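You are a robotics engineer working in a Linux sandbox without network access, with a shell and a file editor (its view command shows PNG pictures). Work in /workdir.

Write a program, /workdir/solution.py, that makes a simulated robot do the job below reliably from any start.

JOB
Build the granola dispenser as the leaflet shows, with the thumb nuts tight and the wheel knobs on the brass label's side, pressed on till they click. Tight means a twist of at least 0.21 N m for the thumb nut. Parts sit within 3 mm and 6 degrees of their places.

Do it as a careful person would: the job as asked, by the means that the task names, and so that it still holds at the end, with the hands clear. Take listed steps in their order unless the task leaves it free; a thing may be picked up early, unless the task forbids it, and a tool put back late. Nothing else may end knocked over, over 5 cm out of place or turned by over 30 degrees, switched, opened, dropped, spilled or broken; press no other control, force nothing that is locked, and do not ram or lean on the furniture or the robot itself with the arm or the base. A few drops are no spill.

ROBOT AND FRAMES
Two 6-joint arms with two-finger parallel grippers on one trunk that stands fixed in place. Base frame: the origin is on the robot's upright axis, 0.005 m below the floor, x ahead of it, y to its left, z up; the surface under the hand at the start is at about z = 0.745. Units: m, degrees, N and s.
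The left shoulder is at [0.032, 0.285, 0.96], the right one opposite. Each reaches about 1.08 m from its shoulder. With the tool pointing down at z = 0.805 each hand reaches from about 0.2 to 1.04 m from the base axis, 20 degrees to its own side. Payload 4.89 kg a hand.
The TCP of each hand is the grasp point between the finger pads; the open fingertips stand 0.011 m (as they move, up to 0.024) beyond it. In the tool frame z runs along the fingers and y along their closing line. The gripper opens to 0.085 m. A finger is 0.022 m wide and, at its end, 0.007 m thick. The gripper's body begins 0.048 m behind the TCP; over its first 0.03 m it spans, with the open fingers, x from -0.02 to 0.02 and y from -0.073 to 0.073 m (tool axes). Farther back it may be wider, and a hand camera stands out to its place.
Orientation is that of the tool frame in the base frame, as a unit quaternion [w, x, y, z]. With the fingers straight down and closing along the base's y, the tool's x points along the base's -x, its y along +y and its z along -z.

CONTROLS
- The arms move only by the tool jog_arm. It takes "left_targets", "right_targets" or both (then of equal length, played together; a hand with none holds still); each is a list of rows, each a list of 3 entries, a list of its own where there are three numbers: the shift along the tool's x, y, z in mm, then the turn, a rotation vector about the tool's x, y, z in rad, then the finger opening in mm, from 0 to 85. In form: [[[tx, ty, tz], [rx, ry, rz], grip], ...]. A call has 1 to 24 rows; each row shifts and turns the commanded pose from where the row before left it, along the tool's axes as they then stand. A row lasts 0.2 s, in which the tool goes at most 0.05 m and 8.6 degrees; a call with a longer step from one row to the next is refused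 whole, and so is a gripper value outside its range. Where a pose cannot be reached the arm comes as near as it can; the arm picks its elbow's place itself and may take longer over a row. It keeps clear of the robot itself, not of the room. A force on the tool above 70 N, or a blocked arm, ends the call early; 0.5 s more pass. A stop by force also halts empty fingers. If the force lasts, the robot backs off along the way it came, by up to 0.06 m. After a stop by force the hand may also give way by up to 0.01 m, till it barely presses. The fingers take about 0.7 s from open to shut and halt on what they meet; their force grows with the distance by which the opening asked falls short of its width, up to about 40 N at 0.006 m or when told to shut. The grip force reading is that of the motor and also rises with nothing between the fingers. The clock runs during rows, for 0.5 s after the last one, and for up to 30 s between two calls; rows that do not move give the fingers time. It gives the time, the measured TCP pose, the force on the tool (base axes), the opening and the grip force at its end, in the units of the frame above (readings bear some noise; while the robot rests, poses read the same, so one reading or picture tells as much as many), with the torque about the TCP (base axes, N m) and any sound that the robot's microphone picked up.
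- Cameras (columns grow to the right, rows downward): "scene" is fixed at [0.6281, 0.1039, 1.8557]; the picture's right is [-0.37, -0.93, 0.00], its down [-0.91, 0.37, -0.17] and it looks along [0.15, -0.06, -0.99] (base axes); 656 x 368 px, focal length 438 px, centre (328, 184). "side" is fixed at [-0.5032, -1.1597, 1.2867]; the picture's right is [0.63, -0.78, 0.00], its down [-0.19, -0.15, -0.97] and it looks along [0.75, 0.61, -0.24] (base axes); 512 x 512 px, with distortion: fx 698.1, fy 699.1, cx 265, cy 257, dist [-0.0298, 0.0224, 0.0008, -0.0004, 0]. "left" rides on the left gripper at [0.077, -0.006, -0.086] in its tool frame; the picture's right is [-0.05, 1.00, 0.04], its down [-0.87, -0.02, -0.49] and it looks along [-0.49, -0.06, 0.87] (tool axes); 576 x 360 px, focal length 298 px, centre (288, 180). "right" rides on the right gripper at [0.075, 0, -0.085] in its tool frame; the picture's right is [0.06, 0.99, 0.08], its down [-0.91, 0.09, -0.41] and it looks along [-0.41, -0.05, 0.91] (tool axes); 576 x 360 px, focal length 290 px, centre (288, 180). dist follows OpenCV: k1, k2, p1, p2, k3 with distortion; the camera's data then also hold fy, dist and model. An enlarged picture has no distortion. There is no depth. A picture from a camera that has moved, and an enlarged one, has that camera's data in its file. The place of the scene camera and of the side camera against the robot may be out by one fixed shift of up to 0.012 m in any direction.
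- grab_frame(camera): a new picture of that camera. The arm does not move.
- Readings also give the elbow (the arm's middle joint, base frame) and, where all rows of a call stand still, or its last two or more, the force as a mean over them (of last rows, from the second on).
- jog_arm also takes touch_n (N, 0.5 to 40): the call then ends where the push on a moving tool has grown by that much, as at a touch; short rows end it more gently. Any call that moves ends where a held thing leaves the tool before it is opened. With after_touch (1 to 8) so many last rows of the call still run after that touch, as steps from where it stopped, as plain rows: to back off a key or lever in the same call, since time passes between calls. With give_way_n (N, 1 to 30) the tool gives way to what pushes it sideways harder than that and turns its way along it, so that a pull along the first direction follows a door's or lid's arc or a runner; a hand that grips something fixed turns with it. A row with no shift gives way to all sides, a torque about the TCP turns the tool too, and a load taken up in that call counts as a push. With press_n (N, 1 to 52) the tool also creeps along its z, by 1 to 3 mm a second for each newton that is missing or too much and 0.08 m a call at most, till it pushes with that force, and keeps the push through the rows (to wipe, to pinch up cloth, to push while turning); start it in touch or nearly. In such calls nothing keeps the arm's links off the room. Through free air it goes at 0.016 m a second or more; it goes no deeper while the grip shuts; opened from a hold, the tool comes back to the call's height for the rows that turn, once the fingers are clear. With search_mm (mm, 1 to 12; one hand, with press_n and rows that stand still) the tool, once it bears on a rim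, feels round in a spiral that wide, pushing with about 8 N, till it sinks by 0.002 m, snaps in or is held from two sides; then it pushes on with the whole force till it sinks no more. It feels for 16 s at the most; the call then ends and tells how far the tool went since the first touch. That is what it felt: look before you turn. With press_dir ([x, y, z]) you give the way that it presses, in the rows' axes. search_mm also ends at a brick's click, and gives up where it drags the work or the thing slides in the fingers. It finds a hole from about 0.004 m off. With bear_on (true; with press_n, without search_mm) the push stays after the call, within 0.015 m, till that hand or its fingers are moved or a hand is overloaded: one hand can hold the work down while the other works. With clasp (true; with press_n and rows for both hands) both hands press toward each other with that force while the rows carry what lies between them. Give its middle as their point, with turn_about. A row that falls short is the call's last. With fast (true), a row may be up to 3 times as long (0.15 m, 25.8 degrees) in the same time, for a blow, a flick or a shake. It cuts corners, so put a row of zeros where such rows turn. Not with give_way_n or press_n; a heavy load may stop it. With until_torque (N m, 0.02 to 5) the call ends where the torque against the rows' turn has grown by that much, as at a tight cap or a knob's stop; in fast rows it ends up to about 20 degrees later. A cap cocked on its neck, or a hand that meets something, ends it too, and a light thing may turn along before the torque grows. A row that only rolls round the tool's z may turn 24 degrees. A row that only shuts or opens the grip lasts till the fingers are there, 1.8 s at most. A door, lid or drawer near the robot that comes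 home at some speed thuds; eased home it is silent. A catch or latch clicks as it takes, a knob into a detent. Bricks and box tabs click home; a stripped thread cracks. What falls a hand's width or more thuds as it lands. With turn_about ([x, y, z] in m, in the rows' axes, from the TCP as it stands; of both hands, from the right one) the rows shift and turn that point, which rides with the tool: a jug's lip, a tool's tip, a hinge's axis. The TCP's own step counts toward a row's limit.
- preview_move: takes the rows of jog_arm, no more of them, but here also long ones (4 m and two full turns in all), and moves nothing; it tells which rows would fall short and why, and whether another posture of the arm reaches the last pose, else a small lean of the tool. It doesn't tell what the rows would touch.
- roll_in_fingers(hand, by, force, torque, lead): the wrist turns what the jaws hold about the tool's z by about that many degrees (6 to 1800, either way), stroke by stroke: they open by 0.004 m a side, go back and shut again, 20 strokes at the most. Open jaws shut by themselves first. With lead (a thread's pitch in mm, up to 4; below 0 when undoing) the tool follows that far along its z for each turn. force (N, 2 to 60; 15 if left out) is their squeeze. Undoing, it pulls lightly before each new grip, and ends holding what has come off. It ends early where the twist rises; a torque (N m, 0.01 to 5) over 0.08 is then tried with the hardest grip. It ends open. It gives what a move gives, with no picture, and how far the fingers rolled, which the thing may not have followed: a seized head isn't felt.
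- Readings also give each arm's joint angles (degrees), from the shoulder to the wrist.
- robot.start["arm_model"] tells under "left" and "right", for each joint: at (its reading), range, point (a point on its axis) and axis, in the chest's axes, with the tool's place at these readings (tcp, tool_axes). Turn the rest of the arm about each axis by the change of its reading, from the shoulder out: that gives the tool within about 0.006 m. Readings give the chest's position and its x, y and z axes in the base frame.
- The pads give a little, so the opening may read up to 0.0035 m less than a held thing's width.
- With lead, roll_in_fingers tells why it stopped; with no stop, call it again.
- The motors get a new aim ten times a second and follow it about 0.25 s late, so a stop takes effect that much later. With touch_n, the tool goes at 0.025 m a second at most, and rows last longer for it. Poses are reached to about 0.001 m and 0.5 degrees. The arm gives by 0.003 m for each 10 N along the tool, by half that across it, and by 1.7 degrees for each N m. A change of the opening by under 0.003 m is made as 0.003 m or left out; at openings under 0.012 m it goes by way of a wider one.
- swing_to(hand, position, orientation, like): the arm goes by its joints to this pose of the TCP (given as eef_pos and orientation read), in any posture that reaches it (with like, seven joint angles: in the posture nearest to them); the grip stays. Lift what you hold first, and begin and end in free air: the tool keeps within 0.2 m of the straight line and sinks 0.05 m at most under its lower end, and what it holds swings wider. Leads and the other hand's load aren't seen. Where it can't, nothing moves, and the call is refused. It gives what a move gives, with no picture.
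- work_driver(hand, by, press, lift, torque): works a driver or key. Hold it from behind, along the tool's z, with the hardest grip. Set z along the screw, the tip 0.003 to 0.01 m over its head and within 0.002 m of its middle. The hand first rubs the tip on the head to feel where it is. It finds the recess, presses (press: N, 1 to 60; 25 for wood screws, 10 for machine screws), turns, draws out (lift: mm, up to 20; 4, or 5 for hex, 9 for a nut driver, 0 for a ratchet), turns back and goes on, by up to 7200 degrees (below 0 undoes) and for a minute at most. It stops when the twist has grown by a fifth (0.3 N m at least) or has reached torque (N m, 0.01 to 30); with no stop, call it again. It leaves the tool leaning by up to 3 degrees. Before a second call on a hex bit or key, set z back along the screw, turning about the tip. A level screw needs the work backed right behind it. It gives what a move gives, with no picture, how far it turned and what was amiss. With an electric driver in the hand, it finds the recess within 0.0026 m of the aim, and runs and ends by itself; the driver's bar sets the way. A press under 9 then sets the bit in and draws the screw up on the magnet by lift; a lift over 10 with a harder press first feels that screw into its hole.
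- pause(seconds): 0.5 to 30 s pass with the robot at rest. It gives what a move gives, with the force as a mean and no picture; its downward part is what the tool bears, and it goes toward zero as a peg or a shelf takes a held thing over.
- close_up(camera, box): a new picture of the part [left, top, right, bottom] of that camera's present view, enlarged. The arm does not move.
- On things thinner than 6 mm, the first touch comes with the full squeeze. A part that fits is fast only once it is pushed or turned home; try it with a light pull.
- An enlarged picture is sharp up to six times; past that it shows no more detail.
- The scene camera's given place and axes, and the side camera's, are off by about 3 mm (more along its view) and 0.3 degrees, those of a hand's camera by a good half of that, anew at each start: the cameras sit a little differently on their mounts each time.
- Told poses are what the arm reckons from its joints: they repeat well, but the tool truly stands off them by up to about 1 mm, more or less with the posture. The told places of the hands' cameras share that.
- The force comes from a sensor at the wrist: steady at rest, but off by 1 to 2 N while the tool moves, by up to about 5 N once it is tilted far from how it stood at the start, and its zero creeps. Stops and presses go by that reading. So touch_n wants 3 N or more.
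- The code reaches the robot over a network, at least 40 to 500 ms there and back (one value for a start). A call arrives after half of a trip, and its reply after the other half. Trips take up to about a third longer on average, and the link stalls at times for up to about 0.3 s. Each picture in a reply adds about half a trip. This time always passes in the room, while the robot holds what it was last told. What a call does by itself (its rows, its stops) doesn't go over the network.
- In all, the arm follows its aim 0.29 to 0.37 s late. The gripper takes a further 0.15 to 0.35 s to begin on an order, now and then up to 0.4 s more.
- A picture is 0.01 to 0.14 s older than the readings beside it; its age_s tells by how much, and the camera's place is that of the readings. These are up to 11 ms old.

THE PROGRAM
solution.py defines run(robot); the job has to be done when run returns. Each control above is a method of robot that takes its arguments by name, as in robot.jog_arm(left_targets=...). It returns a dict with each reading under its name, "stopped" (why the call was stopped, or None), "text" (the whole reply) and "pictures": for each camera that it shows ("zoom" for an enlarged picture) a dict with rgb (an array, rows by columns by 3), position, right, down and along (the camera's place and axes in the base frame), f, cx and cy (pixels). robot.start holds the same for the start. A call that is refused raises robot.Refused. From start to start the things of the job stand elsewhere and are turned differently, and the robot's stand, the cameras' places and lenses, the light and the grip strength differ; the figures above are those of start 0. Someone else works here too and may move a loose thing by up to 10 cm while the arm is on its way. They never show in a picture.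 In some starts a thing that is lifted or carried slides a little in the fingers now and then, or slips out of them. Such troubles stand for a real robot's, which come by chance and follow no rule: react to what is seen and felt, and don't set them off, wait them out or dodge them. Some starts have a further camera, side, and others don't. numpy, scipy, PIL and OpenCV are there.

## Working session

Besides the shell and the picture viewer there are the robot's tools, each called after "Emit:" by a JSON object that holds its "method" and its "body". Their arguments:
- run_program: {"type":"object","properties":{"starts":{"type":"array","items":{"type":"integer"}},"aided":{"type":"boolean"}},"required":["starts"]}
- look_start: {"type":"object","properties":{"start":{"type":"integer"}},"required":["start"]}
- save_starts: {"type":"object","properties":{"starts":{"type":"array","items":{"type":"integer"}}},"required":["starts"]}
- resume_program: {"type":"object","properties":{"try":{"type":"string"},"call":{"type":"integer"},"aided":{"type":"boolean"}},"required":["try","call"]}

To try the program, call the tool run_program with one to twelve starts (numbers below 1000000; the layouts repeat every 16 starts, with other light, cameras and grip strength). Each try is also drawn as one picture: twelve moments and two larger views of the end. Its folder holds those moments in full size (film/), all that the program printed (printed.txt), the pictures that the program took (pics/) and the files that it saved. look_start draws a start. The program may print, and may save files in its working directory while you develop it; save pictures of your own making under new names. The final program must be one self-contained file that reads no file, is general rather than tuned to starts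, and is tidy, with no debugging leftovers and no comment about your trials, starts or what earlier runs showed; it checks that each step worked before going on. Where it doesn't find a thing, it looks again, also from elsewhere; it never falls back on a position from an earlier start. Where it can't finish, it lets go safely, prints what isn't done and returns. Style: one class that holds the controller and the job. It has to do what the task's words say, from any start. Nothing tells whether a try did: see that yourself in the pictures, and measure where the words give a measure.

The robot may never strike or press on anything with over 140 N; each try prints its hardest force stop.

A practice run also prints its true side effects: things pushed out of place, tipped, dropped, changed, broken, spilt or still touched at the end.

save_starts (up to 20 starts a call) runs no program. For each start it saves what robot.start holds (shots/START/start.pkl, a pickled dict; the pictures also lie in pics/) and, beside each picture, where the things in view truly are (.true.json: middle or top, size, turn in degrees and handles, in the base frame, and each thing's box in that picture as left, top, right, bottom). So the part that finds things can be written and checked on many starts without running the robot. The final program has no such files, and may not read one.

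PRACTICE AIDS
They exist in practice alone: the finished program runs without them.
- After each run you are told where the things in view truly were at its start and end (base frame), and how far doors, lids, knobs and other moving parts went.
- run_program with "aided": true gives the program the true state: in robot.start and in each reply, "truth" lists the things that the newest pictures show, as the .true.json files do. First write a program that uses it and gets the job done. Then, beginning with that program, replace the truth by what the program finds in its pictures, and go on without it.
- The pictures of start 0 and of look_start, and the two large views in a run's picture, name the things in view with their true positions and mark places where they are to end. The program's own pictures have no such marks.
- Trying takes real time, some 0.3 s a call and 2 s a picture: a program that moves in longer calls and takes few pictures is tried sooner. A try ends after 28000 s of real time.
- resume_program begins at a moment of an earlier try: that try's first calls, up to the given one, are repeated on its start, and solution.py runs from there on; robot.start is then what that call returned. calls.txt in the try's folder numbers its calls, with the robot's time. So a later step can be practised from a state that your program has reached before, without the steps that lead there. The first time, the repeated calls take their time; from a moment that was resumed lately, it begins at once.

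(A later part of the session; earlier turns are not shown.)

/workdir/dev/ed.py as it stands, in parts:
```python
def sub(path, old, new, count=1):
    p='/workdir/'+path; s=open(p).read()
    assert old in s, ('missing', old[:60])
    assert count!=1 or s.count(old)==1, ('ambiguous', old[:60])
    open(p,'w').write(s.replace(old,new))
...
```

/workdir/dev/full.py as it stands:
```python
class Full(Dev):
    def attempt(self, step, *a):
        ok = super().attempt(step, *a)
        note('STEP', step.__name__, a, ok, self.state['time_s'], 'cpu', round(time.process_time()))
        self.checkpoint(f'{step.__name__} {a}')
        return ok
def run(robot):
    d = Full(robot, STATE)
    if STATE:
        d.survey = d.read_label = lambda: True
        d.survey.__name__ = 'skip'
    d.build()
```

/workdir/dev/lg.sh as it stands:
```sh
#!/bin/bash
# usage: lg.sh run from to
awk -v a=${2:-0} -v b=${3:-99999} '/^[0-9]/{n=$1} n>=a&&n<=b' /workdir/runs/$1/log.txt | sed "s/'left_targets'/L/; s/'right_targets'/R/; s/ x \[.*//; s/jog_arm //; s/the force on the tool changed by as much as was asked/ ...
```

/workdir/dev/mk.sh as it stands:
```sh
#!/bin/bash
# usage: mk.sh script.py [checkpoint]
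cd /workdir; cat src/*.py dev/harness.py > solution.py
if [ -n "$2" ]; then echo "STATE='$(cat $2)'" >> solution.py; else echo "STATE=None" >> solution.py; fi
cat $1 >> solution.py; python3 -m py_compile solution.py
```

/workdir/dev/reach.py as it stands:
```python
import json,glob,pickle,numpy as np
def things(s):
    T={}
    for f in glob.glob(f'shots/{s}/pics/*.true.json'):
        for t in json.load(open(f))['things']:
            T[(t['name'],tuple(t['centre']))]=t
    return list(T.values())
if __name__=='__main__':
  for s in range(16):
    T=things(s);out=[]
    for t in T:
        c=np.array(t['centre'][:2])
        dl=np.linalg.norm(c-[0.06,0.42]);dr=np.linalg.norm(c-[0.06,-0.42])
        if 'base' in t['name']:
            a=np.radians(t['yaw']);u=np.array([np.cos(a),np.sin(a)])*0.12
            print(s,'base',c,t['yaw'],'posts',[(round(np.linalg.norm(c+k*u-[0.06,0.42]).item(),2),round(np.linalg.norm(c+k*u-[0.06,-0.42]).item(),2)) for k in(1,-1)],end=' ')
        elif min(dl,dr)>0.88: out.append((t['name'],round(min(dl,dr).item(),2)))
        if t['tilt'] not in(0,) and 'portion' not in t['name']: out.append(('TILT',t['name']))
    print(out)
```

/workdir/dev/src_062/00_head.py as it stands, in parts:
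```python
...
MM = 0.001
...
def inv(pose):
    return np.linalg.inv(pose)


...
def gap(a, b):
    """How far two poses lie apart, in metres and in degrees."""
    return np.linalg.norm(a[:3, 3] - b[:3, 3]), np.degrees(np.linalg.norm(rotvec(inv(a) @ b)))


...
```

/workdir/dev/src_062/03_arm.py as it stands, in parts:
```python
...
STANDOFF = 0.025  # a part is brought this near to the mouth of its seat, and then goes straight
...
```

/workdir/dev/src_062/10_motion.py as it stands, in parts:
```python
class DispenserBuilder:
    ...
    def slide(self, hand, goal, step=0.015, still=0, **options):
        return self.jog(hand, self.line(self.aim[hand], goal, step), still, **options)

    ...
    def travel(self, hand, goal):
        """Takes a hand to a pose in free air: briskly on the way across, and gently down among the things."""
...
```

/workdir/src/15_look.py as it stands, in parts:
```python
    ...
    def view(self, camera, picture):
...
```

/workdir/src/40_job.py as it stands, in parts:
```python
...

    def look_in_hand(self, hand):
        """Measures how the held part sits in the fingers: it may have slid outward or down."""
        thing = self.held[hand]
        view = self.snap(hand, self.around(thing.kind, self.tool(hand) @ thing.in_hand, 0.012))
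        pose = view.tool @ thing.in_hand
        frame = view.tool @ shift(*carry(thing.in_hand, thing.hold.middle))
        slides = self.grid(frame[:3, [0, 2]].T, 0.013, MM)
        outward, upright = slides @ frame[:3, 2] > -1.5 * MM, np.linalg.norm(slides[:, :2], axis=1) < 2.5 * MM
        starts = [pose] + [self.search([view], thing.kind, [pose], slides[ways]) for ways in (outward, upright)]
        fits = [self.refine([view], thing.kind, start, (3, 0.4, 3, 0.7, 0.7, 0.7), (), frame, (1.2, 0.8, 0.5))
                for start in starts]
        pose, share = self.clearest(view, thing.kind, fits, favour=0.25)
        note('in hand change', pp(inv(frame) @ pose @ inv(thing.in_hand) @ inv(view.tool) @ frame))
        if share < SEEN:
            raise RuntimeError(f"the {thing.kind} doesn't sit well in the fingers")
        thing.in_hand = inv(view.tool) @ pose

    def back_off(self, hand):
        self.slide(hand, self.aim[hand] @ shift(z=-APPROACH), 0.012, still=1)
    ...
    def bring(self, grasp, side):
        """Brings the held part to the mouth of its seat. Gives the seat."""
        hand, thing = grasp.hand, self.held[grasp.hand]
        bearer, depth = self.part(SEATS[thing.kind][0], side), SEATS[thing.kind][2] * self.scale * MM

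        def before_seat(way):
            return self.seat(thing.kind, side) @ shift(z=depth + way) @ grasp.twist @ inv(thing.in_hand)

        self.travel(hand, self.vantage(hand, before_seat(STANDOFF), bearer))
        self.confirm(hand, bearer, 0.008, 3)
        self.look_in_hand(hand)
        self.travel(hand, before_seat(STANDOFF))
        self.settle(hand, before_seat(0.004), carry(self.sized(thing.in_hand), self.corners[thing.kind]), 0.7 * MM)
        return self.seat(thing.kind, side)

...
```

```bash
cd /workdir && W=190 dev/lg.sh 062_start146 676 790 | grep -v '^[0-9]* \(jog_arm\|close_up\|grab_frame\|pause\)' | cut -c1-190 | head -70
```

```text
   # fit hopper [676] share 0.83 [743.9 253.2 874.4 | -0.02 0.05 -38.03]
   # look hopper moved [0.4 -0.7 0.6 | -0.01 0.01 -0.17]
   # result [-0.4 0.7 0.6 | -0.01 0.01 179.83]
   # STEP add (hopper, 1) True 1602.8 cpu 153
   # checkpoint 676 add (hopper, 1)
   # plan cost 3.38 right tilt 0 w 0.056 hopper direct False
   # move over hopper 3.38 right tilt 0
677 {L: 24} 1611.6 l [0.269, 0.7383, 1.0801] F[0.2, 0.7, 0.1] M[-0.1, 0.07, 0.0] w0.07 g0.0 
678 {L: 3, touch_n: 12} 1613.1 l [0.2694, 0.7403, 1.08] F[0.3, 0.4, 0.0] M[-0.04, 0.06, 0.02] w0.07 g0.1 
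679 {R: 24} 1619.4 r [0.8538, -0.4526, 0.9752] F[-0.5, 0.0, 0.2] M[0.0, -0.07, 0.0] w0.07 g0.1 
680 {R: 3} 1621.8 r [0.8901, -0.3393, 0.9297] F[-0.4, 0.4, -0.2] M[-0.05, -0.05, 0.01] w0.07 g0.0 
681 {R: 3, touch_n: 12} 1624.3 r [0.8891, -0.3356, 0.9297] F[-1.4, 0.3, 0.1] M[-0.03, -0.2, -0.01] w0.07 g0.0 
   # fit hopper [682] share 0.88 [891.3 -337.7 744.1 | -0.01 0.02 -71.03]
   # look hopper moved [1.4 2.2 1.2 | -0.01 -0.01 0.08]
683 {R: 3} 1626.2 r [0.8914, -0.338, 0.896] F[-0.9, 1.0, -0.4] M[-0.13, -0.13, -0.02] w0.07 g0.0 
684 {R: 11, touch_n: 5} 1629.3 r [0.8911, -0.3378, 0.8508] F[-0.5, 0.3, 0.6] M[-0.05, -0.05, 0.0] w0.07 g0.1 
   # fit hopper [685] share 0.87 [891.2 -337.6 744.0 | -0.01 0.01 -71.03]
   # look hopper moved [-0.2 -0.0 -0.1 | -0.01 -0.01 -0.01]
686 {R: 2} 1632.3 r [0.8911, -0.3378, 0.8512] F[-0.6, 0.2, 0.4] M[-0.05, -0.08, 0.0] w0.0561 g44.9 
   # width 0.0561 0.05608636656067083
687 {R: 11} 1635.4 r [0.739, -0.0201, 0.8897] F[-0.8, 0.9, -1.4] M[-0.1, -0.11, -0.01] w0.0561 g44.6 
688 {R: 3, touch_n: 12} 1637.3 r [0.7392, -0.0206, 0.8743] F[-0.9, 0.2, 0.1] M[0.0, -0.11, 0.02] w0.0561 g44.8 
689 {R: 17, touch_n: 4} 1640.5 r [0.7396, -0.0207, 0.8512] F[-0.4, 0.8, 1.2] M[-0.05, -0.08, 0.04] w0.0561 g44.8 stopped in row 12: TOUCH (line)
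691 {R: 2} 1643.4 r [0.7396, -0.0207, 0.8512] F[-0.5, 0.9, 0.7] M[-0.11, -0.07, 0.04] w0.07 g0.1 
692 {R: 8} 1645.8 r [0.7398, -0.0202, 0.9312] F[-0.7, 0.0, 0.1] M[0.01, -0.08, -0.01] w0.07 g0.0 
   # plan cost 1.49 left tilt 0 w 0.056 hopper direct True
693 {R: 24} 1652.3 r [0.4749, -0.7026, 1.0854] F[-0.5, -0.4, 0.4] M[0.08, -0.05, -0.01] w0.07 g0.1 
694 {R: 9} 1655.0 r [0.2695, -0.74, 1.0781] F[0.0, -0.2, 0.3] M[0.04, 0.01, 0.01] w0.07 g0.1 
695 {R: 3, touch_n: 12} 1656.5 r [0.2698, -0.7398, 1.0801] F[-0.2, 0.0, -0.3] M[0.0, -0.02, -0.01] w0.07 g0.0 
696 {L: 24} 1663.2 l [0.7543, 0.3727, 1.0736] F[-0.1, 0.9, -0.2] M[-0.15, 0.02, 0.02] w0.07 g0.1 
697 {L: 10} 1666.1 l [0.7391, -0.0193, 0.9976] F[-0.4, 1.1, 0.5] M[-0.19, -0.02, 0.01] w0.07 g0.0 
698 {L: 6, touch_n: 12} 1671.0 l [0.7395, -0.0203, 0.9287] F[0.1, 0.3, 0.0] M[-0.06, 0.05, 0.02] w0.07 g0.1 
   # fit hopper [699] share 0.80 [737.9 -21.1 742.8 | -0.01 0.01 0.40]
   # look hopper moved [-2.1 -1.1 -0.1 | -0.01 0.01 0.40]
700 {L: 3} 1673.1 l [0.7382, -0.0208, 0.8944] F[-0.3, 0.5, -0.2] M[-0.08, -0.01, 0.01] w0.07 g0.1 
701 {L: 10, touch_n: 5} 1676.0 l [0.7376, -0.0212, 0.8496] F[-0.3, 0.4, 0.5] M[-0.08, 0.01, 0.02] w0.07 g0.1 
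   # fit hopper [702] share 0.76 [738.1 -20.8 742.9 | -0.01 0.03 0.43]
   # look hopper moved [0.2 0.3 0.1 | -0.00 0.02 0.03]
703 {L: 2} 1679.0 l [0.7375, -0.0211, 0.8498] F[-0.8, 0.9, 0.2] M[-0.13, -0.08, 0.03] w0.0561 g44.2 
   # width 0.0561 0.05608636656067083
704 {L: 7} 1682.1 l [0.7483, 0.0983, 1.0174] F[0.3, 0.3, -0.4] M[-0.07, 0.05, 0.01] w0.0367 g1.5 heard: thud | stopped in row 7: the held thing left the tool; the commanded pose is now the m
   # Trying again: the hopper slipped out of the fingers.
706 {L: 24} 1689.0 l [0.3861, 0.729, 1.098] F[-0.1, 0.4, 0.4] M[-0.06, 0.03, 0.01] w0.0 g32.3 
707 {L: 5} 1690.9 l [0.2693, 0.7396, 1.0809] F[0.0, 0.1, 0.2] M[-0.03, 0.03, 0.02] w0.0 g33.0 
708 {L: 3, touch_n: 12} 1692.4 l [0.2695, 0.7396, 1.0808] F[0.0, 0.1, 0.2] M[-0.01, 0.03, 0.02] w0.0 g32.0 
   # spot hopper 0.04
   # suspect 0.44 [ 0.86 -0.04  0.77]
   # suspect 0.24 [ 0.88 -0.03  0.8 ]
   # suspect 0.2 [0.85 0.02 0.8 ]
   # suspect 0.19 [ 0.84 -0.03  0.8 ]
726 {R: 24} 1708.3 r [0.7841, -0.4615, 1.0481] F[-0.7, 0.6, -0.1] M[-0.1, -0.11, 0.05] w0.07 g0.0 
727 {R: 12} 1711.5 r [0.8196, 0.0025, 0.9363] F[-0.9, -0.5, 0.7] M[0.09, -0.09, 0.09] w0.07 g0.0 
728 {R: 3, touch_n: 12} 1713.1 r [0.8213, 0.0002, 0.9346] F[-1.7, -0.1, 0.8] M[0.01, -0.17, 0.09] w0.07 g0.0 
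730 {R: 13, touch_n: 12} 1716.9 r [0.8444, -0.03, 0.9419] F[-0.7, 0.5, -0.1] M[-0.07, -0.08, -0.01] w0.07 g0.1 
732 {R: 13, touch_n: 12} 1720.8 r [0.8403, -0.0881, 0.9352] F[-1.5, 1.1, -1.1] M[-0.09, -0.18, -0.08] w0.07 g0.0 
   # rests [np.float64(0.0), np.float64(0.181), np.float64(0.0), np.float64(0.0)]
   # examined hopper 0.182 3 [803.5 -53.6 773.1 | 90.73 -0.11 105.65]
   # plan cost 18.17 right tilt 0 w 0.059 hopper direct False
   # move over hopper 18.17 right tilt 0
734 {R: 15, touch_n: 12} 1755.3 r [0.8056, -0.0531, 0.8788] F[-0.6, 0.1, 0.4] M[0.01, -0.07, 0.01] w0.0728 g0.2 
   # fit hopper [735] share 0.59 [803.8 -53.8 772.9 | 90.73 -0.10 105.62]
   # look hopper moved [-0.3 -0.2 0.3 | -0.00 -0.03 -0.00]
736 {R: 3} 1757.8 r [0.806, -0.0525, 0.8436] F[-0.9, 0.3, 0.5] M[-0.02, -0.13, -0.01] w0.0728 g0.1 
737 {R: 10, touch_n: 5} 1760.6 r [0.8047, -0.0538, 0.7983] F[-0.9, -0.1, 0.2] M[0.01, -0.12, 0.0] w0.0728 g0.1 
   # fit hopper [738] share 0.50 [804.0 -53.5 769.4 | 90.72 -0.10 105.68]
   # look hopper moved [0.3 -3.5 0.3 | -0.02 0.06 -0.00]
739 {R: 2, touch_n: 5} 1762.8 r [0.8047, -0.0535, 0.7954] F[-0.9, -0.2, 0.2] M[0.02, -0.13, 0.02] w0.0728 g0.1 
740 {R: 2} 1765.1 r [0.8051, -0.0527, 0.7956] F[-1.0, 0.1, 0.3] M[-0.02, -0.14, 0.02] w0.0592 g44.1 
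   # width 0.0592 0.058987385520705524
741 {R: 8} 1767.6 r [0.6119, 0.0281, 0.837] F[-0.6, 0.5, -0.3] M[-0.04, -0.04, 0.03] w0.0592 g44.0 
```

```bash
cd /workdir && python3 - <<'E'
exec(open('dev/ed.py').read())
sub('src/40_job.py','''    def look_in_hand(self, hand):
        """Measures how the held part sits in the fingers: it may have slid outward or down."""''','''    def look_in_hand(self, hand, least=0.0):
        """Measures how far the held part has slid in the fingers, outward or down, and notes all but the least slide."""''')
sub('src/40_job.py','''        thing.in_hand = inv(view.tool) @ pose

    def back_off''','''        if gap(view.tool @ thing.in_hand, pose)[0] >= least:
            thing.in_hand = inv(view.tool) @ pose

    def back_off''')
sub('src/40_job.py','''        self.travel(hand, before_seat(STANDOFF))
        self.settle''','''        self.travel(hand, before_seat(STANDOFF))
        self.look_in_hand(hand, 2 * MM)
        self.settle''')
sub('src/40_job.py','"""Measures how far the held part has slid in the fingers, outward or down, and notes all but the least slide."""','"""Measures how far the held part has slid in the fingers. A slide shorter than the least is passed over."""')
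E
awk 'length>120 && !/^ *note\(/ {print FILENAME": "FNR}' src/*.py; grep -n "STANDOFF *=\|STANDOFF," src/00_head.py src/03_arm.py; cat dev/kall.sh; time bash dev/kall.sh 2>&1 | tail -22 | cut -c1-160
```

```text
src/03_arm.py:11:STANDOFF = 0.025  # a part is brought this near to the mouth of its seat, and then goes straight
cd /workdir; export OMP_NUM_THREADS=1; (timeout 570 python3 dev/kin.py "range(0,16,2)" > /tmp/k0 2>&1 & timeout 570 python3 dev/kin.py "range(1,16,2)" > /tmp/k1 2>&1; wait); cat /tmp/k0 /tmp/k1 | sort -n | sed 's/ 0.0 | 0.00 0.00//; s/|ma |/|/g'
       ~~~~~^^^^^^^^^
       ~~~~~^^^^^^^^^
    if st[1](*st[2:]): break
    if st[1](*st[2:]): break
  File "/workdir/dev/kin.py", line 57, in <module>
  File "/workdir/dev/kin.py", line 57, in <module>
  File "prog", line 1546, in bring
  File "prog", line 1546, in bring
  File "prog", line 1681, in put_in
  File "prog", line 1681, in put_in
  File "prog", line 1726, in add
  File "prog", line 1726, in add
Traceback (most recent call last):
Traceback (most recent call last):
TypeError: Kin.look_in_hand() takes 2 positional arguments but 3 were given
TypeError: Kin.look_in_hand() takes 2 positional arguments but 3 were given
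real	0m4.166s
user	0m7.535s
sys	0m0.496s
```

```bash
cd /workdir && grep -n "look_in_hand" dev/*.py | grep -v final_038; sed -i 's/def look_in_hand(self, *hand)/def look_in_hand(self, hand, least=0)/; s/def look_in_hand(s, *h)/def look_in_hand(s, h, least=0)/' dev/kin.py; grep -n "look_in_hand" dev/kin.py
```

```text
dev/harness.py:73:    def look_in_hand(self, hand):
dev/harness.py:75:        try: super().look_in_hand(hand)
dev/ih.py:25:            try: d.look_in_hand(hand)
dev/ih4.py:8:    try: d.look_in_hand(c.hand)
dev/kin.py:38:    def look_in_hand(self,h): pass
38:    def look_in_hand(self,h): pass
```

```bash
cd /workdir && sed -i 's/def look_in_hand(self,h): pass/def look_in_hand(self,h,least=0): pass/' dev/kin.py && sed -i 's/def look_in_hand(self, hand):/def look_in_hand(self, hand, least=0.0):/; s/try: super().look_in_hand(hand)/try: super().look_in_hand(hand, least)/' dev/harness.py && sed -n 66,86p dev/harness.py; time bash dev/kall.sh 2>&1 | tail -22 | cut -c1-60,200-
```

```text
        return out
    def locate(self, view, kind, pose, reach, swing, screens=(), **k):
        out = super().locate(view, kind, pose, reach, swing, screens, **k)
        if hasattr(view, 'n'):
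            pickle.dump((view.n, kind, pose, reach, swing, [(next(i for i, s in enumerate([*DRAWINGS.values(), *BODIES.values()]) if s is sh), P) for sh, P in screens], k, view.pose, [P for _, P in view.screens], [self.width(h) for h in HANDS], out), open('looks.pkl', 'ab'))
            self.show(view, kind, out[0], out[1], screens)
        return out
    def look_in_hand(self, hand, least=0.0):
        self.verbose = True
        try: super().look_in_hand(hand, least)
        finally: self.verbose = False
    def show(self, v, kind, pose, share, screens):
        T = inv(v.pose) @ self.sized(pose); im = np.clip(v.image[:, :, ::-1], 0, 255).astype(np.uint8).copy()
        p, a = self.outline(v, kind, v.pose @ T, screens)
        for u in self.pixels(v, carry(T, p))[::2]: cv2.circle(im, tuple((u * 16).astype(int).tolist()), 12, (255, 0, 255), -1, cv2.LINE_AA, 4)
        cv2.putText(im, f'{kind} {share:.2f}', (3, 28), 0, 0.5, (0, 255, 255), 1)
        self.nfit += 1
        cv2.imwrite(f'f_{v.n:04d}_{self.nfit:03d}_{kind}.jpg', im)
        note('fit', kind, [v.n], 'share %.2f' % share, pp(pose))
    def from_truth(self, truth):
        self.things = []
0 |di r-10:1.6 r0:0.5 |br r0:0.4 |dr DRAW [105.5 10.8 0.00] 561 t 30
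1 |di r-20:2.4 l-10:3.9S r0:2.1 |br r-10:0.7 |dr DRAW [52.3 4 l-20:4.4 rows 1787 t 34
2 |di l0:1.7 l0:0.8 |br l10:2.0 |dr DRAW [29.2 131.0 70.00] 5 |li l20:3.8 r-20:9.8S l-20:4.9 rows 1692 t 45
3 |di r-10:1.5 r-20:0.8 |br r-10:0.4 |dr DRAW [-150.0 0.0 0.:3.6 l10:8.6S r20:4.7 rows 1492 t 34
4 |di r0:1.8 r0:0.7 |br r0:0.8 |dr |nu r0:3.5 l0:4.6S r0:2.938
5 |di l-10:1.7 r-20:15.1S l10:2.1 |br l0:0.5 |dr DRAW [-12.8 l-20:3.5 r-20:4.3 rows 1762 t 39
6 |di r38:5.3 l-20:2.1 |br l-20:1.0 |dr DRAW [184.8 -62.3 0.r-20:5.0 l10:5.2 rows 1765 t 39
7 |di l0:1.8 l-20:2.7 |br l0:0.6 |dr |nu l0:2.5 l0:1.8 |ch l35
8 |di l-10:2.0 r20:3.3 |br l0:1.8 |dr DRAW [-4.3 -61.7 -0.00:4.4 r-20:5.1 rows 1841 t 40
9 |di l-20:1.9 r-10:3.7S l-20:1.9 |br l-10:0.5 |dr DRAW [146.3 l-10:0.5 |li l-10:3.7 l20:3.6 rows 1677 t 33
10 |di r-10:1.9 r0:0.7 |br r-10:0.8 |dr |nu l0:3.1 r0:3.1 |c
11 |di l10:2.0 r0:2.1 |br r-20:1.3 |dr |nu l0:2.8 r0:2.9 |ma
12 |di r0:1.3 r0:0.2 |br r10:0.5 |dr DRAW [-29.7 -4.2 0.00]  r30:4.8 rows 1501 t 33
13 |di l-10:1.5 l0:0.5 |br l-10:0.5 |dr DRAW [-129.1 39.5 -1:5.3 r-20:5.3 rows 1799 t 34
14 |di l-10:3.4 r0:3.6S l-20:1.9 |br l-10:0.4 |dr DRAW [149.li r-30:4.2 l20:5.0 rows 1803 t 37
15 |di r0:1.8 r-20:1.4 |br r0:0.7 |dr DRAW [16.0 -13.9 0.00]3 l-30:4.9 rows 1697 t 40
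real	5m14.069s
user	10m6.368s
sys	0m1.931s
```

```bash
cd /workdir && grep -c "rows" /tmp/k0 /tmp/k1; grep -i "fail\|error\|none" /tmp/k0 /tmp/k1 | cut -c1-100; rm -rf dev/src_063; cp -r src dev/src_063; dev/mk.sh dev/full.py; df -h /workdir | tail -1
```

```text
/tmp/k0:8
/tmp/k1:8
/dev/vda        252G   12G   71G  14% /
```

Emit:
{"method": "run_program", "body": {"starts": [148,149,150,151,152,153,154,155,156,157]}}

```text
start 148: the program ran to its end; ended at 1414 s after 519 calls; force stops 0; side effects: none; picture: runs/063_start148/film.png
truly, at the start (base frame, m): granola dispenser base middle [0.849, -0.152, 0.787], turned -91.0 degrees; bridge plate middle [0.701, -0.1, 0.741], turned -98.0 degrees; crumb dish middle [0.75, 0.097, 0.744], turned -6.0 degrees; granola chute middle [0.999, 0.194, 0.773], turned -7.0 degrees; portion wheel middle [0.77, 0.21, 0.754], turned -98.0 degrees; granola hopper middle [1.033, -0.188, 0.793], turned -5.0 degrees; hopper lid middle [0.868, 0.098, 0.749], turned -29.0 degrees; crumb dish middle [0.689, -0.353, 0.744], turned -54.0 degrees; granola chute middle [0.926, -0.536, 0.773], turned -177.0 degrees; portion wheel middle [0.803, -0.468, 0.754], turned -73.0 degrees; granola hopper middle [0.945, -0.36, 0.793], turned 145.0 degrees; hopper lid middle [0.785, -0.369, 0.749], turned -105.0 degrees; thumb nut middle [0.686, 0.168, 0.743], turned -135.0 degrees; wheel knob middle [0.616, -0.395, 0.747], turned -108.0 degrees; thumb nut middle [0.89, 0.265, 0.743], turned 155.0 degrees; wheel knob middle [0.754, -0.521, 0.747], turned -159.0 degrees
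truly, at the end (base frame, m): granola dispenser base middle [0.848, -0.151, 0.787], turned -91.0 degrees; bridge plate middle [0.848, -0.151, 0.822], turned -91.0 degrees; crumb dish middle [0.849, -0.102, 0.759], turned 89.0 degrees; granola chute middle [0.847, -0.2, 0.842], turned -91.0 degrees; portion wheel middle [0.842, -0.102, 0.851], turned -91.0 degrees; granola hopper middle [0.85, -0.102, 0.924], turned 89.0 degrees; hopper lid middle [0.848, -0.2, 0.987], turned 89.0 degrees; crumb dish middle [0.847, -0.201, 0.759], turned 89.0 degrees; granola chute middle [0.849, -0.102, 0.842], turned -91.0 degrees; portion wheel middle [0.84, -0.199, 0.851], turned -91.0 degrees; granola hopper middle [0.848, -0.2, 0.924], turned -91.0 degrees; hopper lid middle [0.85, -0.102, 0.987], turned -91.0 degrees; thumb nut middle [0.851, -0.03, 0.834], turned 41.0 degrees; wheel knob middle [0.809, -0.101, 0.851], turned -91.0 degrees; thumb nut middle [0.847, -0.273, 0.834], turned -60.0 degrees; wheel knob middle [0.807, -0.199, 0.851], turned -91.0 degrees
Trying again: the fingers missed the bridge.
The dispenser is built.

start 149: the program ran to its end; ended at 1282 s after 483 calls; force stops 0; side effects: none; picture: runs/063_start149/film.png
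truly, at the start (base frame, m): granola dispenser base middle [0.84, 0.025, 0.786], turned -64.0 degrees; bridge plate middle [0.667, 0.006, 0.738], turned -84.0 degrees; crumb dish middle [0.776, 0.292, 0.741], turned -3.0 degrees; granola chute middle [0.684, 0.207, 0.77], turned 75.0 degrees; portion wheel middle [0.7, 0.529, 0.752], turned 131.0 degrees; granola hopper middle [0.909, 0.28, 0.791], turned 122.0 degrees; hopper lid middle [0.652, 0.372, 0.746], turned 131.0 degrees; crumb dish middle [0.98, -0.229, 0.741], turned 97.0 degrees; granola chute middle [1.036, -0.351, 0.77], turned 160.0 degrees; portion wheel middle [0.813, -0.305, 0.752], turned -85.0 degrees; granola hopper middle [0.982, 0.064, 0.791], turned 49.0 degrees; hopper lid middle [0.802, -0.22, 0.746], turned -75.0 degrees; thumb nut middle [0.586, 0.292, 0.74], turned 110.0 degrees; wheel knob middle [0.659, -0.298, 0.745], turned -88.0 degrees; thumb nut middle [0.583, 0.226, 0.74], turned -51.0 degrees; wheel knob middle [0.739, -0.424, 0.745], turned 169.0 degrees
truly, at the end (base frame, m): granola dispenser base middle [0.783, 0.011, 0.786], turned -64.0 degrees; bridge plate middle [0.783, 0.012, 0.821], turned -64.0 degrees; crumb dish middle [0.806, -0.033, 0.757], turned -63.0 degrees; granola chute middle [0.805, -0.033, 0.841], turned 116.0 degrees; portion wheel middle [0.754, 0.053, 0.851], turned -63.0 degrees; granola hopper middle [0.805, -0.033, 0.925], turned 116.0 degrees; hopper lid middle [0.805, -0.032, 0.989], turned 116.0 degrees; crumb dish middle [0.761, 0.057, 0.757], turned -64.0 degrees; granola chute middle [0.761, 0.056, 0.841], turned -63.0 degrees; portion wheel middle [0.798, -0.036, 0.851], turned -64.0 degrees; granola hopper middle [0.761, 0.057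, 0.925], turned -63.0 degrees; hopper lid middle [0.761, 0.057, 0.989], turned -63.0 degrees; thumb nut middle [0.839, -0.1, 0.833], turned 65.0 degrees; wheel knob middle [0.768, -0.051, 0.851], turned 116.0 degrees; thumb nut middle [0.729, 0.123, 0.833], turned -85.0 degrees; wheel knob middle [0.723, 0.037, 0.851], turned -63.0 degrees
The dispenser is built.

start 150: the program ran to its end; ended at 1350 s after 505 calls; force stops 0; side effects: none; picture: runs/063_start150/film.png
truly, at the start (base frame, m): granola dispenser base middle [0.924, 0.031, 0.801], turned 176.0 degrees; bridge plate middle [0.68, 0.022, 0.755], turned -103.0 degrees; crumb dish middle [0.767, 0.47, 0.758], turned 63.0 degrees; granola chute middle [0.634, 0.418, 0.786], turned -124.0 degrees; portion wheel middle [0.74, 0.339, 0.768], turned -109.0 degrees; granola hopper middle [0.892, 0.251, 0.807], turned 10.0 degrees; hopper lid middle [0.757, 0.245, 0.763], turned -150.0 degrees; crumb dish middle [0.695, -0.312, 0.758], turned 31.0 degrees; granola chute middle [0.844, -0.438, 0.786], turned 81.0 degrees; portion wheel middle [0.787, -0.266, 0.768], turned -93.0 degrees; granola hopper middle [1.055, -0.187, 0.807], turned -64.0 degrees; hopper lid middle [0.914, -0.184, 0.763], turned -165.0 degrees; thumb nut middle [0.675, 0.505, 0.757], turned -177.0 degrees; wheel knob middle [0.66, -0.207, 0.761], turned 106.0 degrees; thumb nut middle [0.923, 0.408, 0.757], turned -61.0 degrees; wheel knob middle [0.642, -0.524, 0.761], turned 46.0 degrees
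truly, at the end (base frame, m): granola dispenser base middle [0.749, 0.103, 0.801], turned 176.0 degrees; bridge plate middle [0.748, 0.104, 0.835], turned 176.0 degrees; crumb dish middle [0.797, 0.099, 0.773], turned -5.0 degrees; granola chute middle [0.796, 0.099, 0.855], turned 176.0 degrees; portion wheel middle [0.701, 0.115, 0.865], turned 175.0 degrees; granola hopper middle [0.796, 0.099, 0.937], turned -4.0 degrees; hopper lid middle [0.7, 0.109, 1.0], turned 175.0 degrees; crumb dish middle [0.699, 0.107, 0.773], turned -4.0 degrees; granola chute middle [0.7, 0.108, 0.855], turned 175.0 degrees; portion wheel middle [0.797, 0.107, 0.865], turned 176.0 degrees; granola hopper middle [0.699, 0.108, 0.937], turned -5.0 degrees; hopper lid middle [0.795, 0.1, 1.0], turned 176.0 degrees; thumb nut middle [0.869, 0.094, 0.847], turned 5.0 degrees; wheel knob middle [0.799, 0.14, 0.865], turned 176.0 degrees; thumb nut middle [0.628, 0.112, 0.847], turned 118.0 degrees; wheel knob middle [0.704, 0.148, 0.865], turned 175.0 degrees
The dispenser is built.

start 151: the program ran to its end; ended at 1418 s after 529 calls; force stops 0; side effects: none; picture: runs/063_start151/film.png
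truly, at the start (base frame, m): granola dispenser base middle [0.817, 0.15, 0.799], turned -79.0 degrees; bridge plate middle [0.654, 0.105, 0.752], turned -69.0 degrees; crumb dish middle [0.616, 0.385, 0.755], turned -31.0 degrees; granola chute middle [0.782, 0.493, 0.784], turned -138.0 degrees; portion wheel middle [0.722, 0.387, 0.766], turned -79.0 degrees; granola hopper middle [0.905, 0.315, 0.804], turned -46.0 degrees; hopper lid middle [0.733, 0.611, 0.76], turned -89.0 degrees; crumb dish middle [0.916, -0.095, 0.755], turned 155.0 degrees; granola chute middle [0.998, -0.163, 0.784], turned 51.0 degrees; portion wheel middle [0.88, -0.242, 0.766], turned -110.0 degrees; granola hopper middle [1.055, 0.011, 0.804], turned -159.0 degrees; hopper lid middle [1.013, 0.197, 0.76], turned -24.0 degrees; thumb nut middle [0.803, 0.383, 0.755], turned 105.0 degrees; wheel knob middle [0.817, -0.259, 0.759], turned 179.0 degrees; thumb nut middle [0.587, 0.46, 0.755], turned -120.0 degrees; wheel knob middle [0.797, -0.084, 0.759], turned 73.0 degrees
truly, at the end (base frame, m): granola dispenser base middle [0.818, 0.151, 0.799], turned -79.0 degrees; bridge plate middle [0.819, 0.151, 0.833], turned -79.0 degrees; crumb dish middle [0.827, 0.103, 0.77], turned -79.0 degrees; granola chute middle [0.828, 0.104, 0.853], turned -79.0 degrees; portion wheel middle [0.821, 0.103, 0.862], turned -79.0 degrees; granola hopper middle [0.829, 0.104, 0.934], turned -79.0 degrees; hopper lid middle [0.829, 0.104, 0.997], turned -79.0 degrees; crumb dish middle [0.809, 0.199, 0.77], turned 101.0 degrees; granola chute middle [0.81, 0.199, 0.853], turned 101.0 degrees; portion wheel middle [0.803, 0.197, 0.862], turned -79.0 degrees; granola hopper middle [0.81, 0.199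, 0.934], turned 101.0 degrees; hopper lid middle [0.81, 0.198, 0.997], turned -79.0 degrees; thumb nut middle [0.795, 0.269, 0.845], turned 103.0 degrees; wheel knob middle [0.77, 0.191, 0.862], turned 101.0 degrees; thumb nut middle [0.841, 0.032, 0.845], turned -166.0 degrees; wheel knob middle [0.789, 0.096, 0.862], turned -79.0 degrees
Trying again: the fingers missed the nut.
The dispenser is built.

start 152: the program ran to its end; ended at 1246 s after 460 calls; force stops 0; side effects: none; picture: runs/063_start152/film.png
truly, at the start (base frame, m): granola dispenser base middle [0.834, 0.053, 0.796], turned -72.0 degrees; bridge plate middle [0.651, -0.156, 0.75], turned 71.0 degrees; crumb dish middle [0.69, 0.339, 0.753], turned 80.0 degrees; granola chute middle [0.955, 0.206, 0.781], turned -135.0 degrees; portion wheel middle [0.825, 0.339, 0.763], turned -106.0 degrees; granola hopper middle [0.786, 0.23, 0.801], turned -159.0 degrees; hopper lid middle [0.772, -0.3, 0.758], turned 4.0 degrees; crumb dish middle [0.634, -0.379, 0.753], turned 48.0 degrees; granola chute middle [0.865, -0.278, 0.781], turned -83.0 degrees; portion wheel middle [0.639, 0.097, 0.763], turned -77.0 degrees; granola hopper middle [0.967, -0.109, 0.801], turned 1.0 degrees; hopper lid middle [0.771, -0.175, 0.758], turned -118.0 degrees; thumb nut middle [0.914, 0.343, 0.752], turned -37.0 degrees; wheel knob middle [0.924, -0.42, 0.757], turned -121.0 degrees; thumb nut middle [0.679, 0.255, 0.752], turned 18.0 degrees; wheel knob middle [0.975, -0.29, 0.757], turned -143.0 degrees
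truly, at the end (base frame, m): granola dispenser base middle [0.777, 0.039, 0.796], turned -71.0 degrees; bridge plate middle [0.776, 0.04, 0.829], turned 109.0 degrees; crumb dish middle [0.793, -0.005, 0.768], turned -71.0 degrees; granola chute middle [0.792, -0.005, 0.848], turned -72.0 degrees; portion wheel middle [0.785, -0.007, 0.857], turned -72.0 degrees; granola hopper middle [0.761, 0.085, 0.928], turned 108.0 degrees; hopper lid middle [0.762, 0.085, 0.989], turned 108.0 degrees; crumb dish middle [0.761, 0.085, 0.768], turned -71.0 degrees; granola chute middle [0.761, 0.085, 0.848], turned -71.0 degrees; portion wheel middle [0.754, 0.082, 0.857], turned -71.0 degrees; granola hopper middle [0.792, -0.005, 0.928], turned 108.0 degrees; hopper lid middle [0.792, -0.006, 0.989], turned -72.0 degrees; thumb nut middle [0.815, -0.072, 0.84], turned -66.0 degrees; wheel knob middle [0.755, -0.018, 0.857], turned -72.0 degrees; thumb nut middle [0.74, 0.151, 0.84], turned -26.0 degrees; wheel knob middle [0.724, 0.072, 0.857], turned -71.0 degrees
The dispenser is built.

start 153: the program ran to its end; ended at 1699 s after 578 calls; force stops 0; side effects: none; picture: runs/063_start153/film.png
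truly, at the start (base frame, m): granola dispenser base middle [0.956, 0.328, 0.783], turned -168.0 degrees; bridge plate middle [0.68, 0.185, 0.735], turned -78.0 degrees; crumb dish middle [0.827, 0.765, 0.738], turned -143.0 degrees; granola chute middle [0.923, 0.641, 0.768], turned -57.0 degrees; portion wheel middle [1.007, 0.074, 0.749], turned -83.0 degrees; granola hopper middle [0.939, 0.531, 0.788], turned -57.0 degrees; hopper lid middle [0.881, 0.01, 0.743], turned -135.0 degrees; crumb dish middle [0.964, -0.183, 0.738], turned -174.0 degrees; granola chute middle [0.75, -0.165, 0.768], turned 64.0 degrees; portion wheel middle [0.662, 0.51, 0.749], turned 107.0 degrees; granola hopper middle [0.838, 0.137, 0.788], turned 89.0 degrees; hopper lid middle [0.813, 0.584, 0.743], turned 154.0 degrees; thumb nut middle [0.775, 0.435, 0.738], turned 6.0 degrees; wheel knob middle [0.84, 0.462, 0.742], turned -28.0 degrees; thumb nut middle [0.83, -0.232, 0.738], turned 145.0 degrees; wheel knob middle [0.794, -0.064, 0.742], turned -147.0 degrees
truly, at the end (base frame, m): granola dispenser base middle [0.812, 0.344, 0.783], turned -168.0 degrees; bridge plate middle [0.811, 0.344, 0.818], turned 12.0 degrees; crumb dish middle [0.861, 0.354, 0.754], turned -168.0 degrees; granola chute middle [0.763, 0.334, 0.839], turned 11.0 degrees; portion wheel middle [0.761, 0.341, 0.848], turned -169.0 degrees; granola hopper middle [0.763, 0.333, 0.923], turned 11.0 degrees; hopper lid middle [0.762, 0.334, 0.987], turned -169.0 degrees; crumb dish middle [0.763, 0.332, 0.754], turned -168.0 degrees; granola chute middle [0.86, 0.355, 0.839], turned 12.0 degrees; portion wheel middle [0.859, 0.363, 0.848], turned -168.0 degrees; granola hopper middle [0.861,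 0.355, 0.923], turned -168.0 degrees; hopper lid middle [0.861, 0.355, 0.987], turned -168.0 degrees; thumb nut middle [0.934, 0.37, 0.83], turned 113.0 degrees; wheel knob middle [0.755, 0.375, 0.848], turned 11.0 degrees; thumb nut middle [0.691, 0.317, 0.83], turned -135.0 degrees; wheel knob middle [0.852, 0.396, 0.848], turned 12.0 degrees
Trying again: the dish slipped out of the fingers.
Trying again: the lid slipped out of the fingers.
The dispenser is built.

start 154: the program ran to its end; ended at 1248 s after 449 calls; force stops 0; side effects: none; picture: runs/063_start154/film.png
truly, at the start (base frame, m): granola dispenser base middle [0.825, 0.025, 0.785], turned -100.0 degrees; bridge plate middle [0.661, 0.004, 0.739], turned -75.0 degrees; crumb dish middle [0.68, 0.233, 0.742], turned -85.0 degrees; granola chute middle [0.947, 0.197, 0.77], turned 153.0 degrees; portion wheel middle [0.945, -0.197, 0.752], turned 66.0 degrees; granola hopper middle [0.855, 0.375, 0.79], turned 167.0 degrees; hopper lid middle [0.642, 0.362, 0.747], turned 11.0 degrees; crumb dish middle [0.744, -0.186, 0.742], turned -88.0 degrees; granola chute middle [1.082, -0.308, 0.77], turned 63.0 degrees; portion wheel middle [0.824, -0.324, 0.752], turned -69.0 degrees; granola hopper middle [1.066, -0.146, 0.79], turned 153.0 degrees; hopper lid middle [0.977, 0.0, 0.747], turned -75.0 degrees; thumb nut middle [0.72, 0.467, 0.741], turned 51.0 degrees; wheel knob middle [0.773, 0.325, 0.745], turned 43.0 degrees; thumb nut middle [0.74, -0.35, 0.741], turned 145.0 degrees; wheel knob middle [0.804, -0.389, 0.745], turned -67.0 degrees
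truly, at the end (base frame, m): granola dispenser base middle [0.825, 0.025, 0.785], turned -100.0 degrees; bridge plate middle [0.825, 0.025, 0.818], turned -100.0 degrees; crumb dish middle [0.834, 0.073, 0.757], turned -101.0 degrees; granola chute middle [0.834, 0.072, 0.838], turned 80.0 degrees; portion wheel middle [0.81, -0.022, 0.847], turned -100.0 degrees; granola hopper middle [0.817, -0.024, 0.918], turned 80.0 degrees; hopper lid middle [0.834, 0.071, 0.98], turned 80.0 degrees; crumb dish middle [0.816, -0.022, 0.757], turned -100.0 degrees; granola chute middle [0.817, -0.023, 0.838], turned 80.0 degrees; portion wheel middle [0.826, 0.073, 0.847], turned -101.0 degrees; granola hopper middle [0.834, 0.071, 0.918], turned -100.0 degrees; hopper lid middle [0.817, -0.024, 0.98], turned -100.0 degrees; thumb nut middle [0.846, 0.142, 0.83], turned -153.0 degrees; wheel knob middle [0.777, -0.016, 0.847], turned 79.0 degrees; thumb nut middle [0.804, -0.092, 0.83], turned -21.0 degrees; wheel knob middle [0.794, 0.079, 0.847], turned 80.0 degrees
The dispenser is built.

start 155: the program ran to its end; ended at 1484 s after 546 calls; force stops 0; side effects: none; picture: runs/063_start155/film.png
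truly, at the start (base frame, m): granola dispenser base middle [0.818, 0.09, 0.783], turned -92.0 degrees; bridge plate middle [0.649, 0.192, 0.736], turned 109.0 degrees; crumb dish middle [0.663, 0.527, 0.739], turned 79.0 degrees; granola chute middle [0.958, 0.205, 0.768], turned -53.0 degrees; portion wheel middle [0.69, 0.435, 0.749], turned -61.0 degrees; granola hopper middle [0.805, 0.576, 0.789], turned 53.0 degrees; hopper lid middle [0.805, -0.27, 0.744], turned -165.0 degrees; crumb dish middle [0.803, -0.13, 0.739], turned -133.0 degrees; granola chute middle [1.024, 0.025, 0.768], turned 176.0 degrees; portion wheel middle [0.853, 0.377, 0.749], turned 33.0 degrees; granola hopper middle [0.976, -0.274, 0.789], turned -142.0 degrees; hopper lid middle [0.971, 0.12, 0.744], turned -154.0 degrees; thumb nut middle [0.738, 0.275, 0.738], turned -145.0 degrees; wheel knob middle [0.569, 0.445, 0.742], turned 137.0 degrees; thumb nut middle [0.861, -0.32, 0.738], turned 89.0 degrees; wheel knob middle [0.696, -0.269, 0.742], turned -81.0 degrees
truly, at the end (base frame, m): granola dispenser base middle [0.818, 0.09, 0.783], turned -92.0 degrees; bridge plate middle [0.818, 0.091, 0.819], turned 88.0 degrees; crumb dish middle [0.82, 0.14, 0.754], turned 88.0 degrees; granola chute middle [0.817, 0.041, 0.839], turned -92.0 degrees; portion wheel middle [0.81, 0.041, 0.849], turned -92.0 degrees; granola hopper middle [0.821, 0.141, 0.923], turned -92.0 degrees; hopper lid middle [0.821, 0.141, 0.988], turned -92.0 degrees; crumb dish middle [0.817, 0.04, 0.754], turned 88.0 degrees; granola chute middle [0.82, 0.141, 0.839], turned 88.0 degrees; portion wheel middle [0.812, 0.14, 0.849], turned -92.0 degrees; granola hopper middle [0.818, 0.04, 0.923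], turned -92.0 degrees; hopper lid middle [0.817, 0.041, 0.988], turned -92.0 degrees; thumb nut middle [0.823, 0.214, 0.831], turned 159.0 degrees; wheel knob middle [0.778, 0.141, 0.849], turned 88.0 degrees; thumb nut middle [0.814, -0.035, 0.831], turned 83.0 degrees; wheel knob middle [0.776, 0.043, 0.849], turned 88.0 degrees
Trying again: the fingers missed the dish.
Trying again: the bridge slipped out of the fingers.
Trying again: the hopper slipped out of the fingers.
The dispenser is built.

start 156: the program ran to its end; ended at 1449 s after 513 calls; force stops 0; side effects: none; picture: runs/063_start156/film.png
truly, at the start (base frame, m): granola dispenser base middle [0.816, -0.201, 0.78], turned -8.0 degrees; bridge plate middle [0.624, -0.156, 0.735], turned -92.0 degrees; crumb dish middle [0.685, 0.148, 0.738], turned 17.0 degrees; granola chute middle [0.917, 0.182, 0.766], turned 174.0 degrees; portion wheel middle [0.733, 0.276, 0.748], turned -72.0 degrees; granola hopper middle [0.927, 0.059, 0.785], turned -26.0 degrees; hopper lid middle [1.016, -0.085, 0.743], turned 9.0 degrees; crumb dish middle [0.797, -0.007, 0.738], turned 40.0 degrees; granola chute middle [0.706, -0.574, 0.766], turned 179.0 degrees; portion wheel middle [0.87, -0.452, 0.748], turned -62.0 degrees; granola hopper middle [0.87, -0.579, 0.785], turned -151.0 degrees; hopper lid middle [0.769, -0.383, 0.743], turned -96.0 degrees; thumb nut middle [0.657, -0.401, 0.737], turned -86.0 degrees; wheel knob middle [0.607, -0.633, 0.741], turned 52.0 degrees; thumb nut middle [0.662, 0.034, 0.737], turned -146.0 degrees; wheel knob middle [0.758, 0.362, 0.741], turned 139.0 degrees
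truly, at the end (base frame, m): granola dispenser base middle [0.79, -0.202, 0.78], turned -8.0 degrees; bridge plate middle [0.789, -0.202, 0.813], turned 172.0 degrees; crumb dish middle [0.837, -0.209, 0.753], turned -8.0 degrees; granola chute middle [0.743, -0.196, 0.833], turned 172.0 degrees; portion wheel middle [0.742, -0.203, 0.842], turned -9.0 degrees; granola hopper middle [0.743, -0.195, 0.913], turned -8.0 degrees; hopper lid middle [0.743, -0.195, 0.974], turned -9.0 degrees; crumb dish middle [0.743, -0.195, 0.753], turned -8.0 degrees; granola chute middle [0.837, -0.209, 0.833], turned 172.0 degrees; portion wheel middle [0.836, -0.216, 0.842], turned -8.0 degrees; granola hopper middle [0.838, -0.208, 0.913], turned 172.0 degrees; hopper lid middle [0.838, -0.209, 0.974], turned -8.0 degrees; thumb nut middle [0.673, -0.185, 0.825], turned 59.0 degrees; wheel knob middle [0.832, -0.248, 0.842], turned 172.0 degrees; thumb nut middle [0.907, -0.218, 0.825], turned -44.0 degrees; wheel knob middle [0.737, -0.236, 0.842], turned -9.0 degrees
Trying again: the fingers missed the chute.
The dispenser is built.

start 157: the program ran to its end; ended at 1352 s after 486 calls; force stops 0; side effects: none; picture: runs/063_start157/film.png
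truly, at the start (base frame, m): granola dispenser base middle [0.907, 0.144, 0.79], turned 17.0 degrees; bridge plate middle [0.665, 0.143, 0.744], turned -73.0 degrees; crumb dish middle [0.596, 0.449, 0.747], turned -73.0 degrees; granola chute middle [0.874, 0.616, 0.776], turned 160.0 degrees; portion wheel middle [0.786, 0.532, 0.757], turned -109.0 degrees; granola hopper middle [0.861, 0.429, 0.796], turned -85.0 degrees; hopper lid middle [0.768, 0.273, 0.752], turned -162.0 degrees; crumb dish middle [0.737, -0.052, 0.747], turned 161.0 degrees; granola chute middle [1.072, -0.11, 0.776], turned 37.0 degrees; portion wheel middle [1.001, -0.101, 0.757], turned -32.0 degrees; granola hopper middle [0.934, -0.032, 0.796], turned 17.0 degrees; hopper lid middle [0.957, -0.264, 0.752], turned -15.0 degrees; thumb nut middle [0.658, 0.573, 0.746], turned -15.0 degrees; wheel knob middle [0.748, 0.432, 0.751], turned -106.0 degrees; thumb nut middle [0.772, -0.241, 0.746], turned -116.0 degrees; wheel knob middle [0.785, -0.355, 0.751], turned -72.0 degrees
truly, at the end (base frame, m): granola dispenser base middle [0.776, 0.144, 0.79], turned 8.0 degrees; bridge plate middle [0.775, 0.145, 0.824], turned 7.0 degrees; crumb dish middle [0.727, 0.137, 0.762], turned -172.0 degrees; granola chute middle [0.823, 0.151, 0.844], turned 8.0 degrees; portion wheel middle [0.824, 0.144, 0.854], turned 9.0 degrees; granola hopper middle [0.823, 0.151, 0.925], turned -172.0 degrees; hopper lid middle [0.727, 0.139, 0.988], turned 8.0 degrees; crumb dish middle [0.824, 0.15, 0.762], turned -172.0 degrees; granola chute middle [0.727, 0.138, 0.844], turned 8.0 degrees; portion wheel middle [0.728, 0.131, 0.854], turned 9.0 degrees; granola hopper middle [0.727, 0.139,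 0.925], turned 8.0 degrees; hopper lid middle [0.822, 0.151, 0.988], turned 8.0 degrees; thumb nut middle [0.895, 0.16, 0.836], turned 36.0 degrees; wheel knob middle [0.733, 0.099, 0.854], turned -171.0 degrees; thumb nut middle [0.656, 0.129, 0.836], turned 11.0 degrees; wheel knob middle [0.829, 0.111, 0.854], turned -171.0 degrees
The dispenser is built.
```

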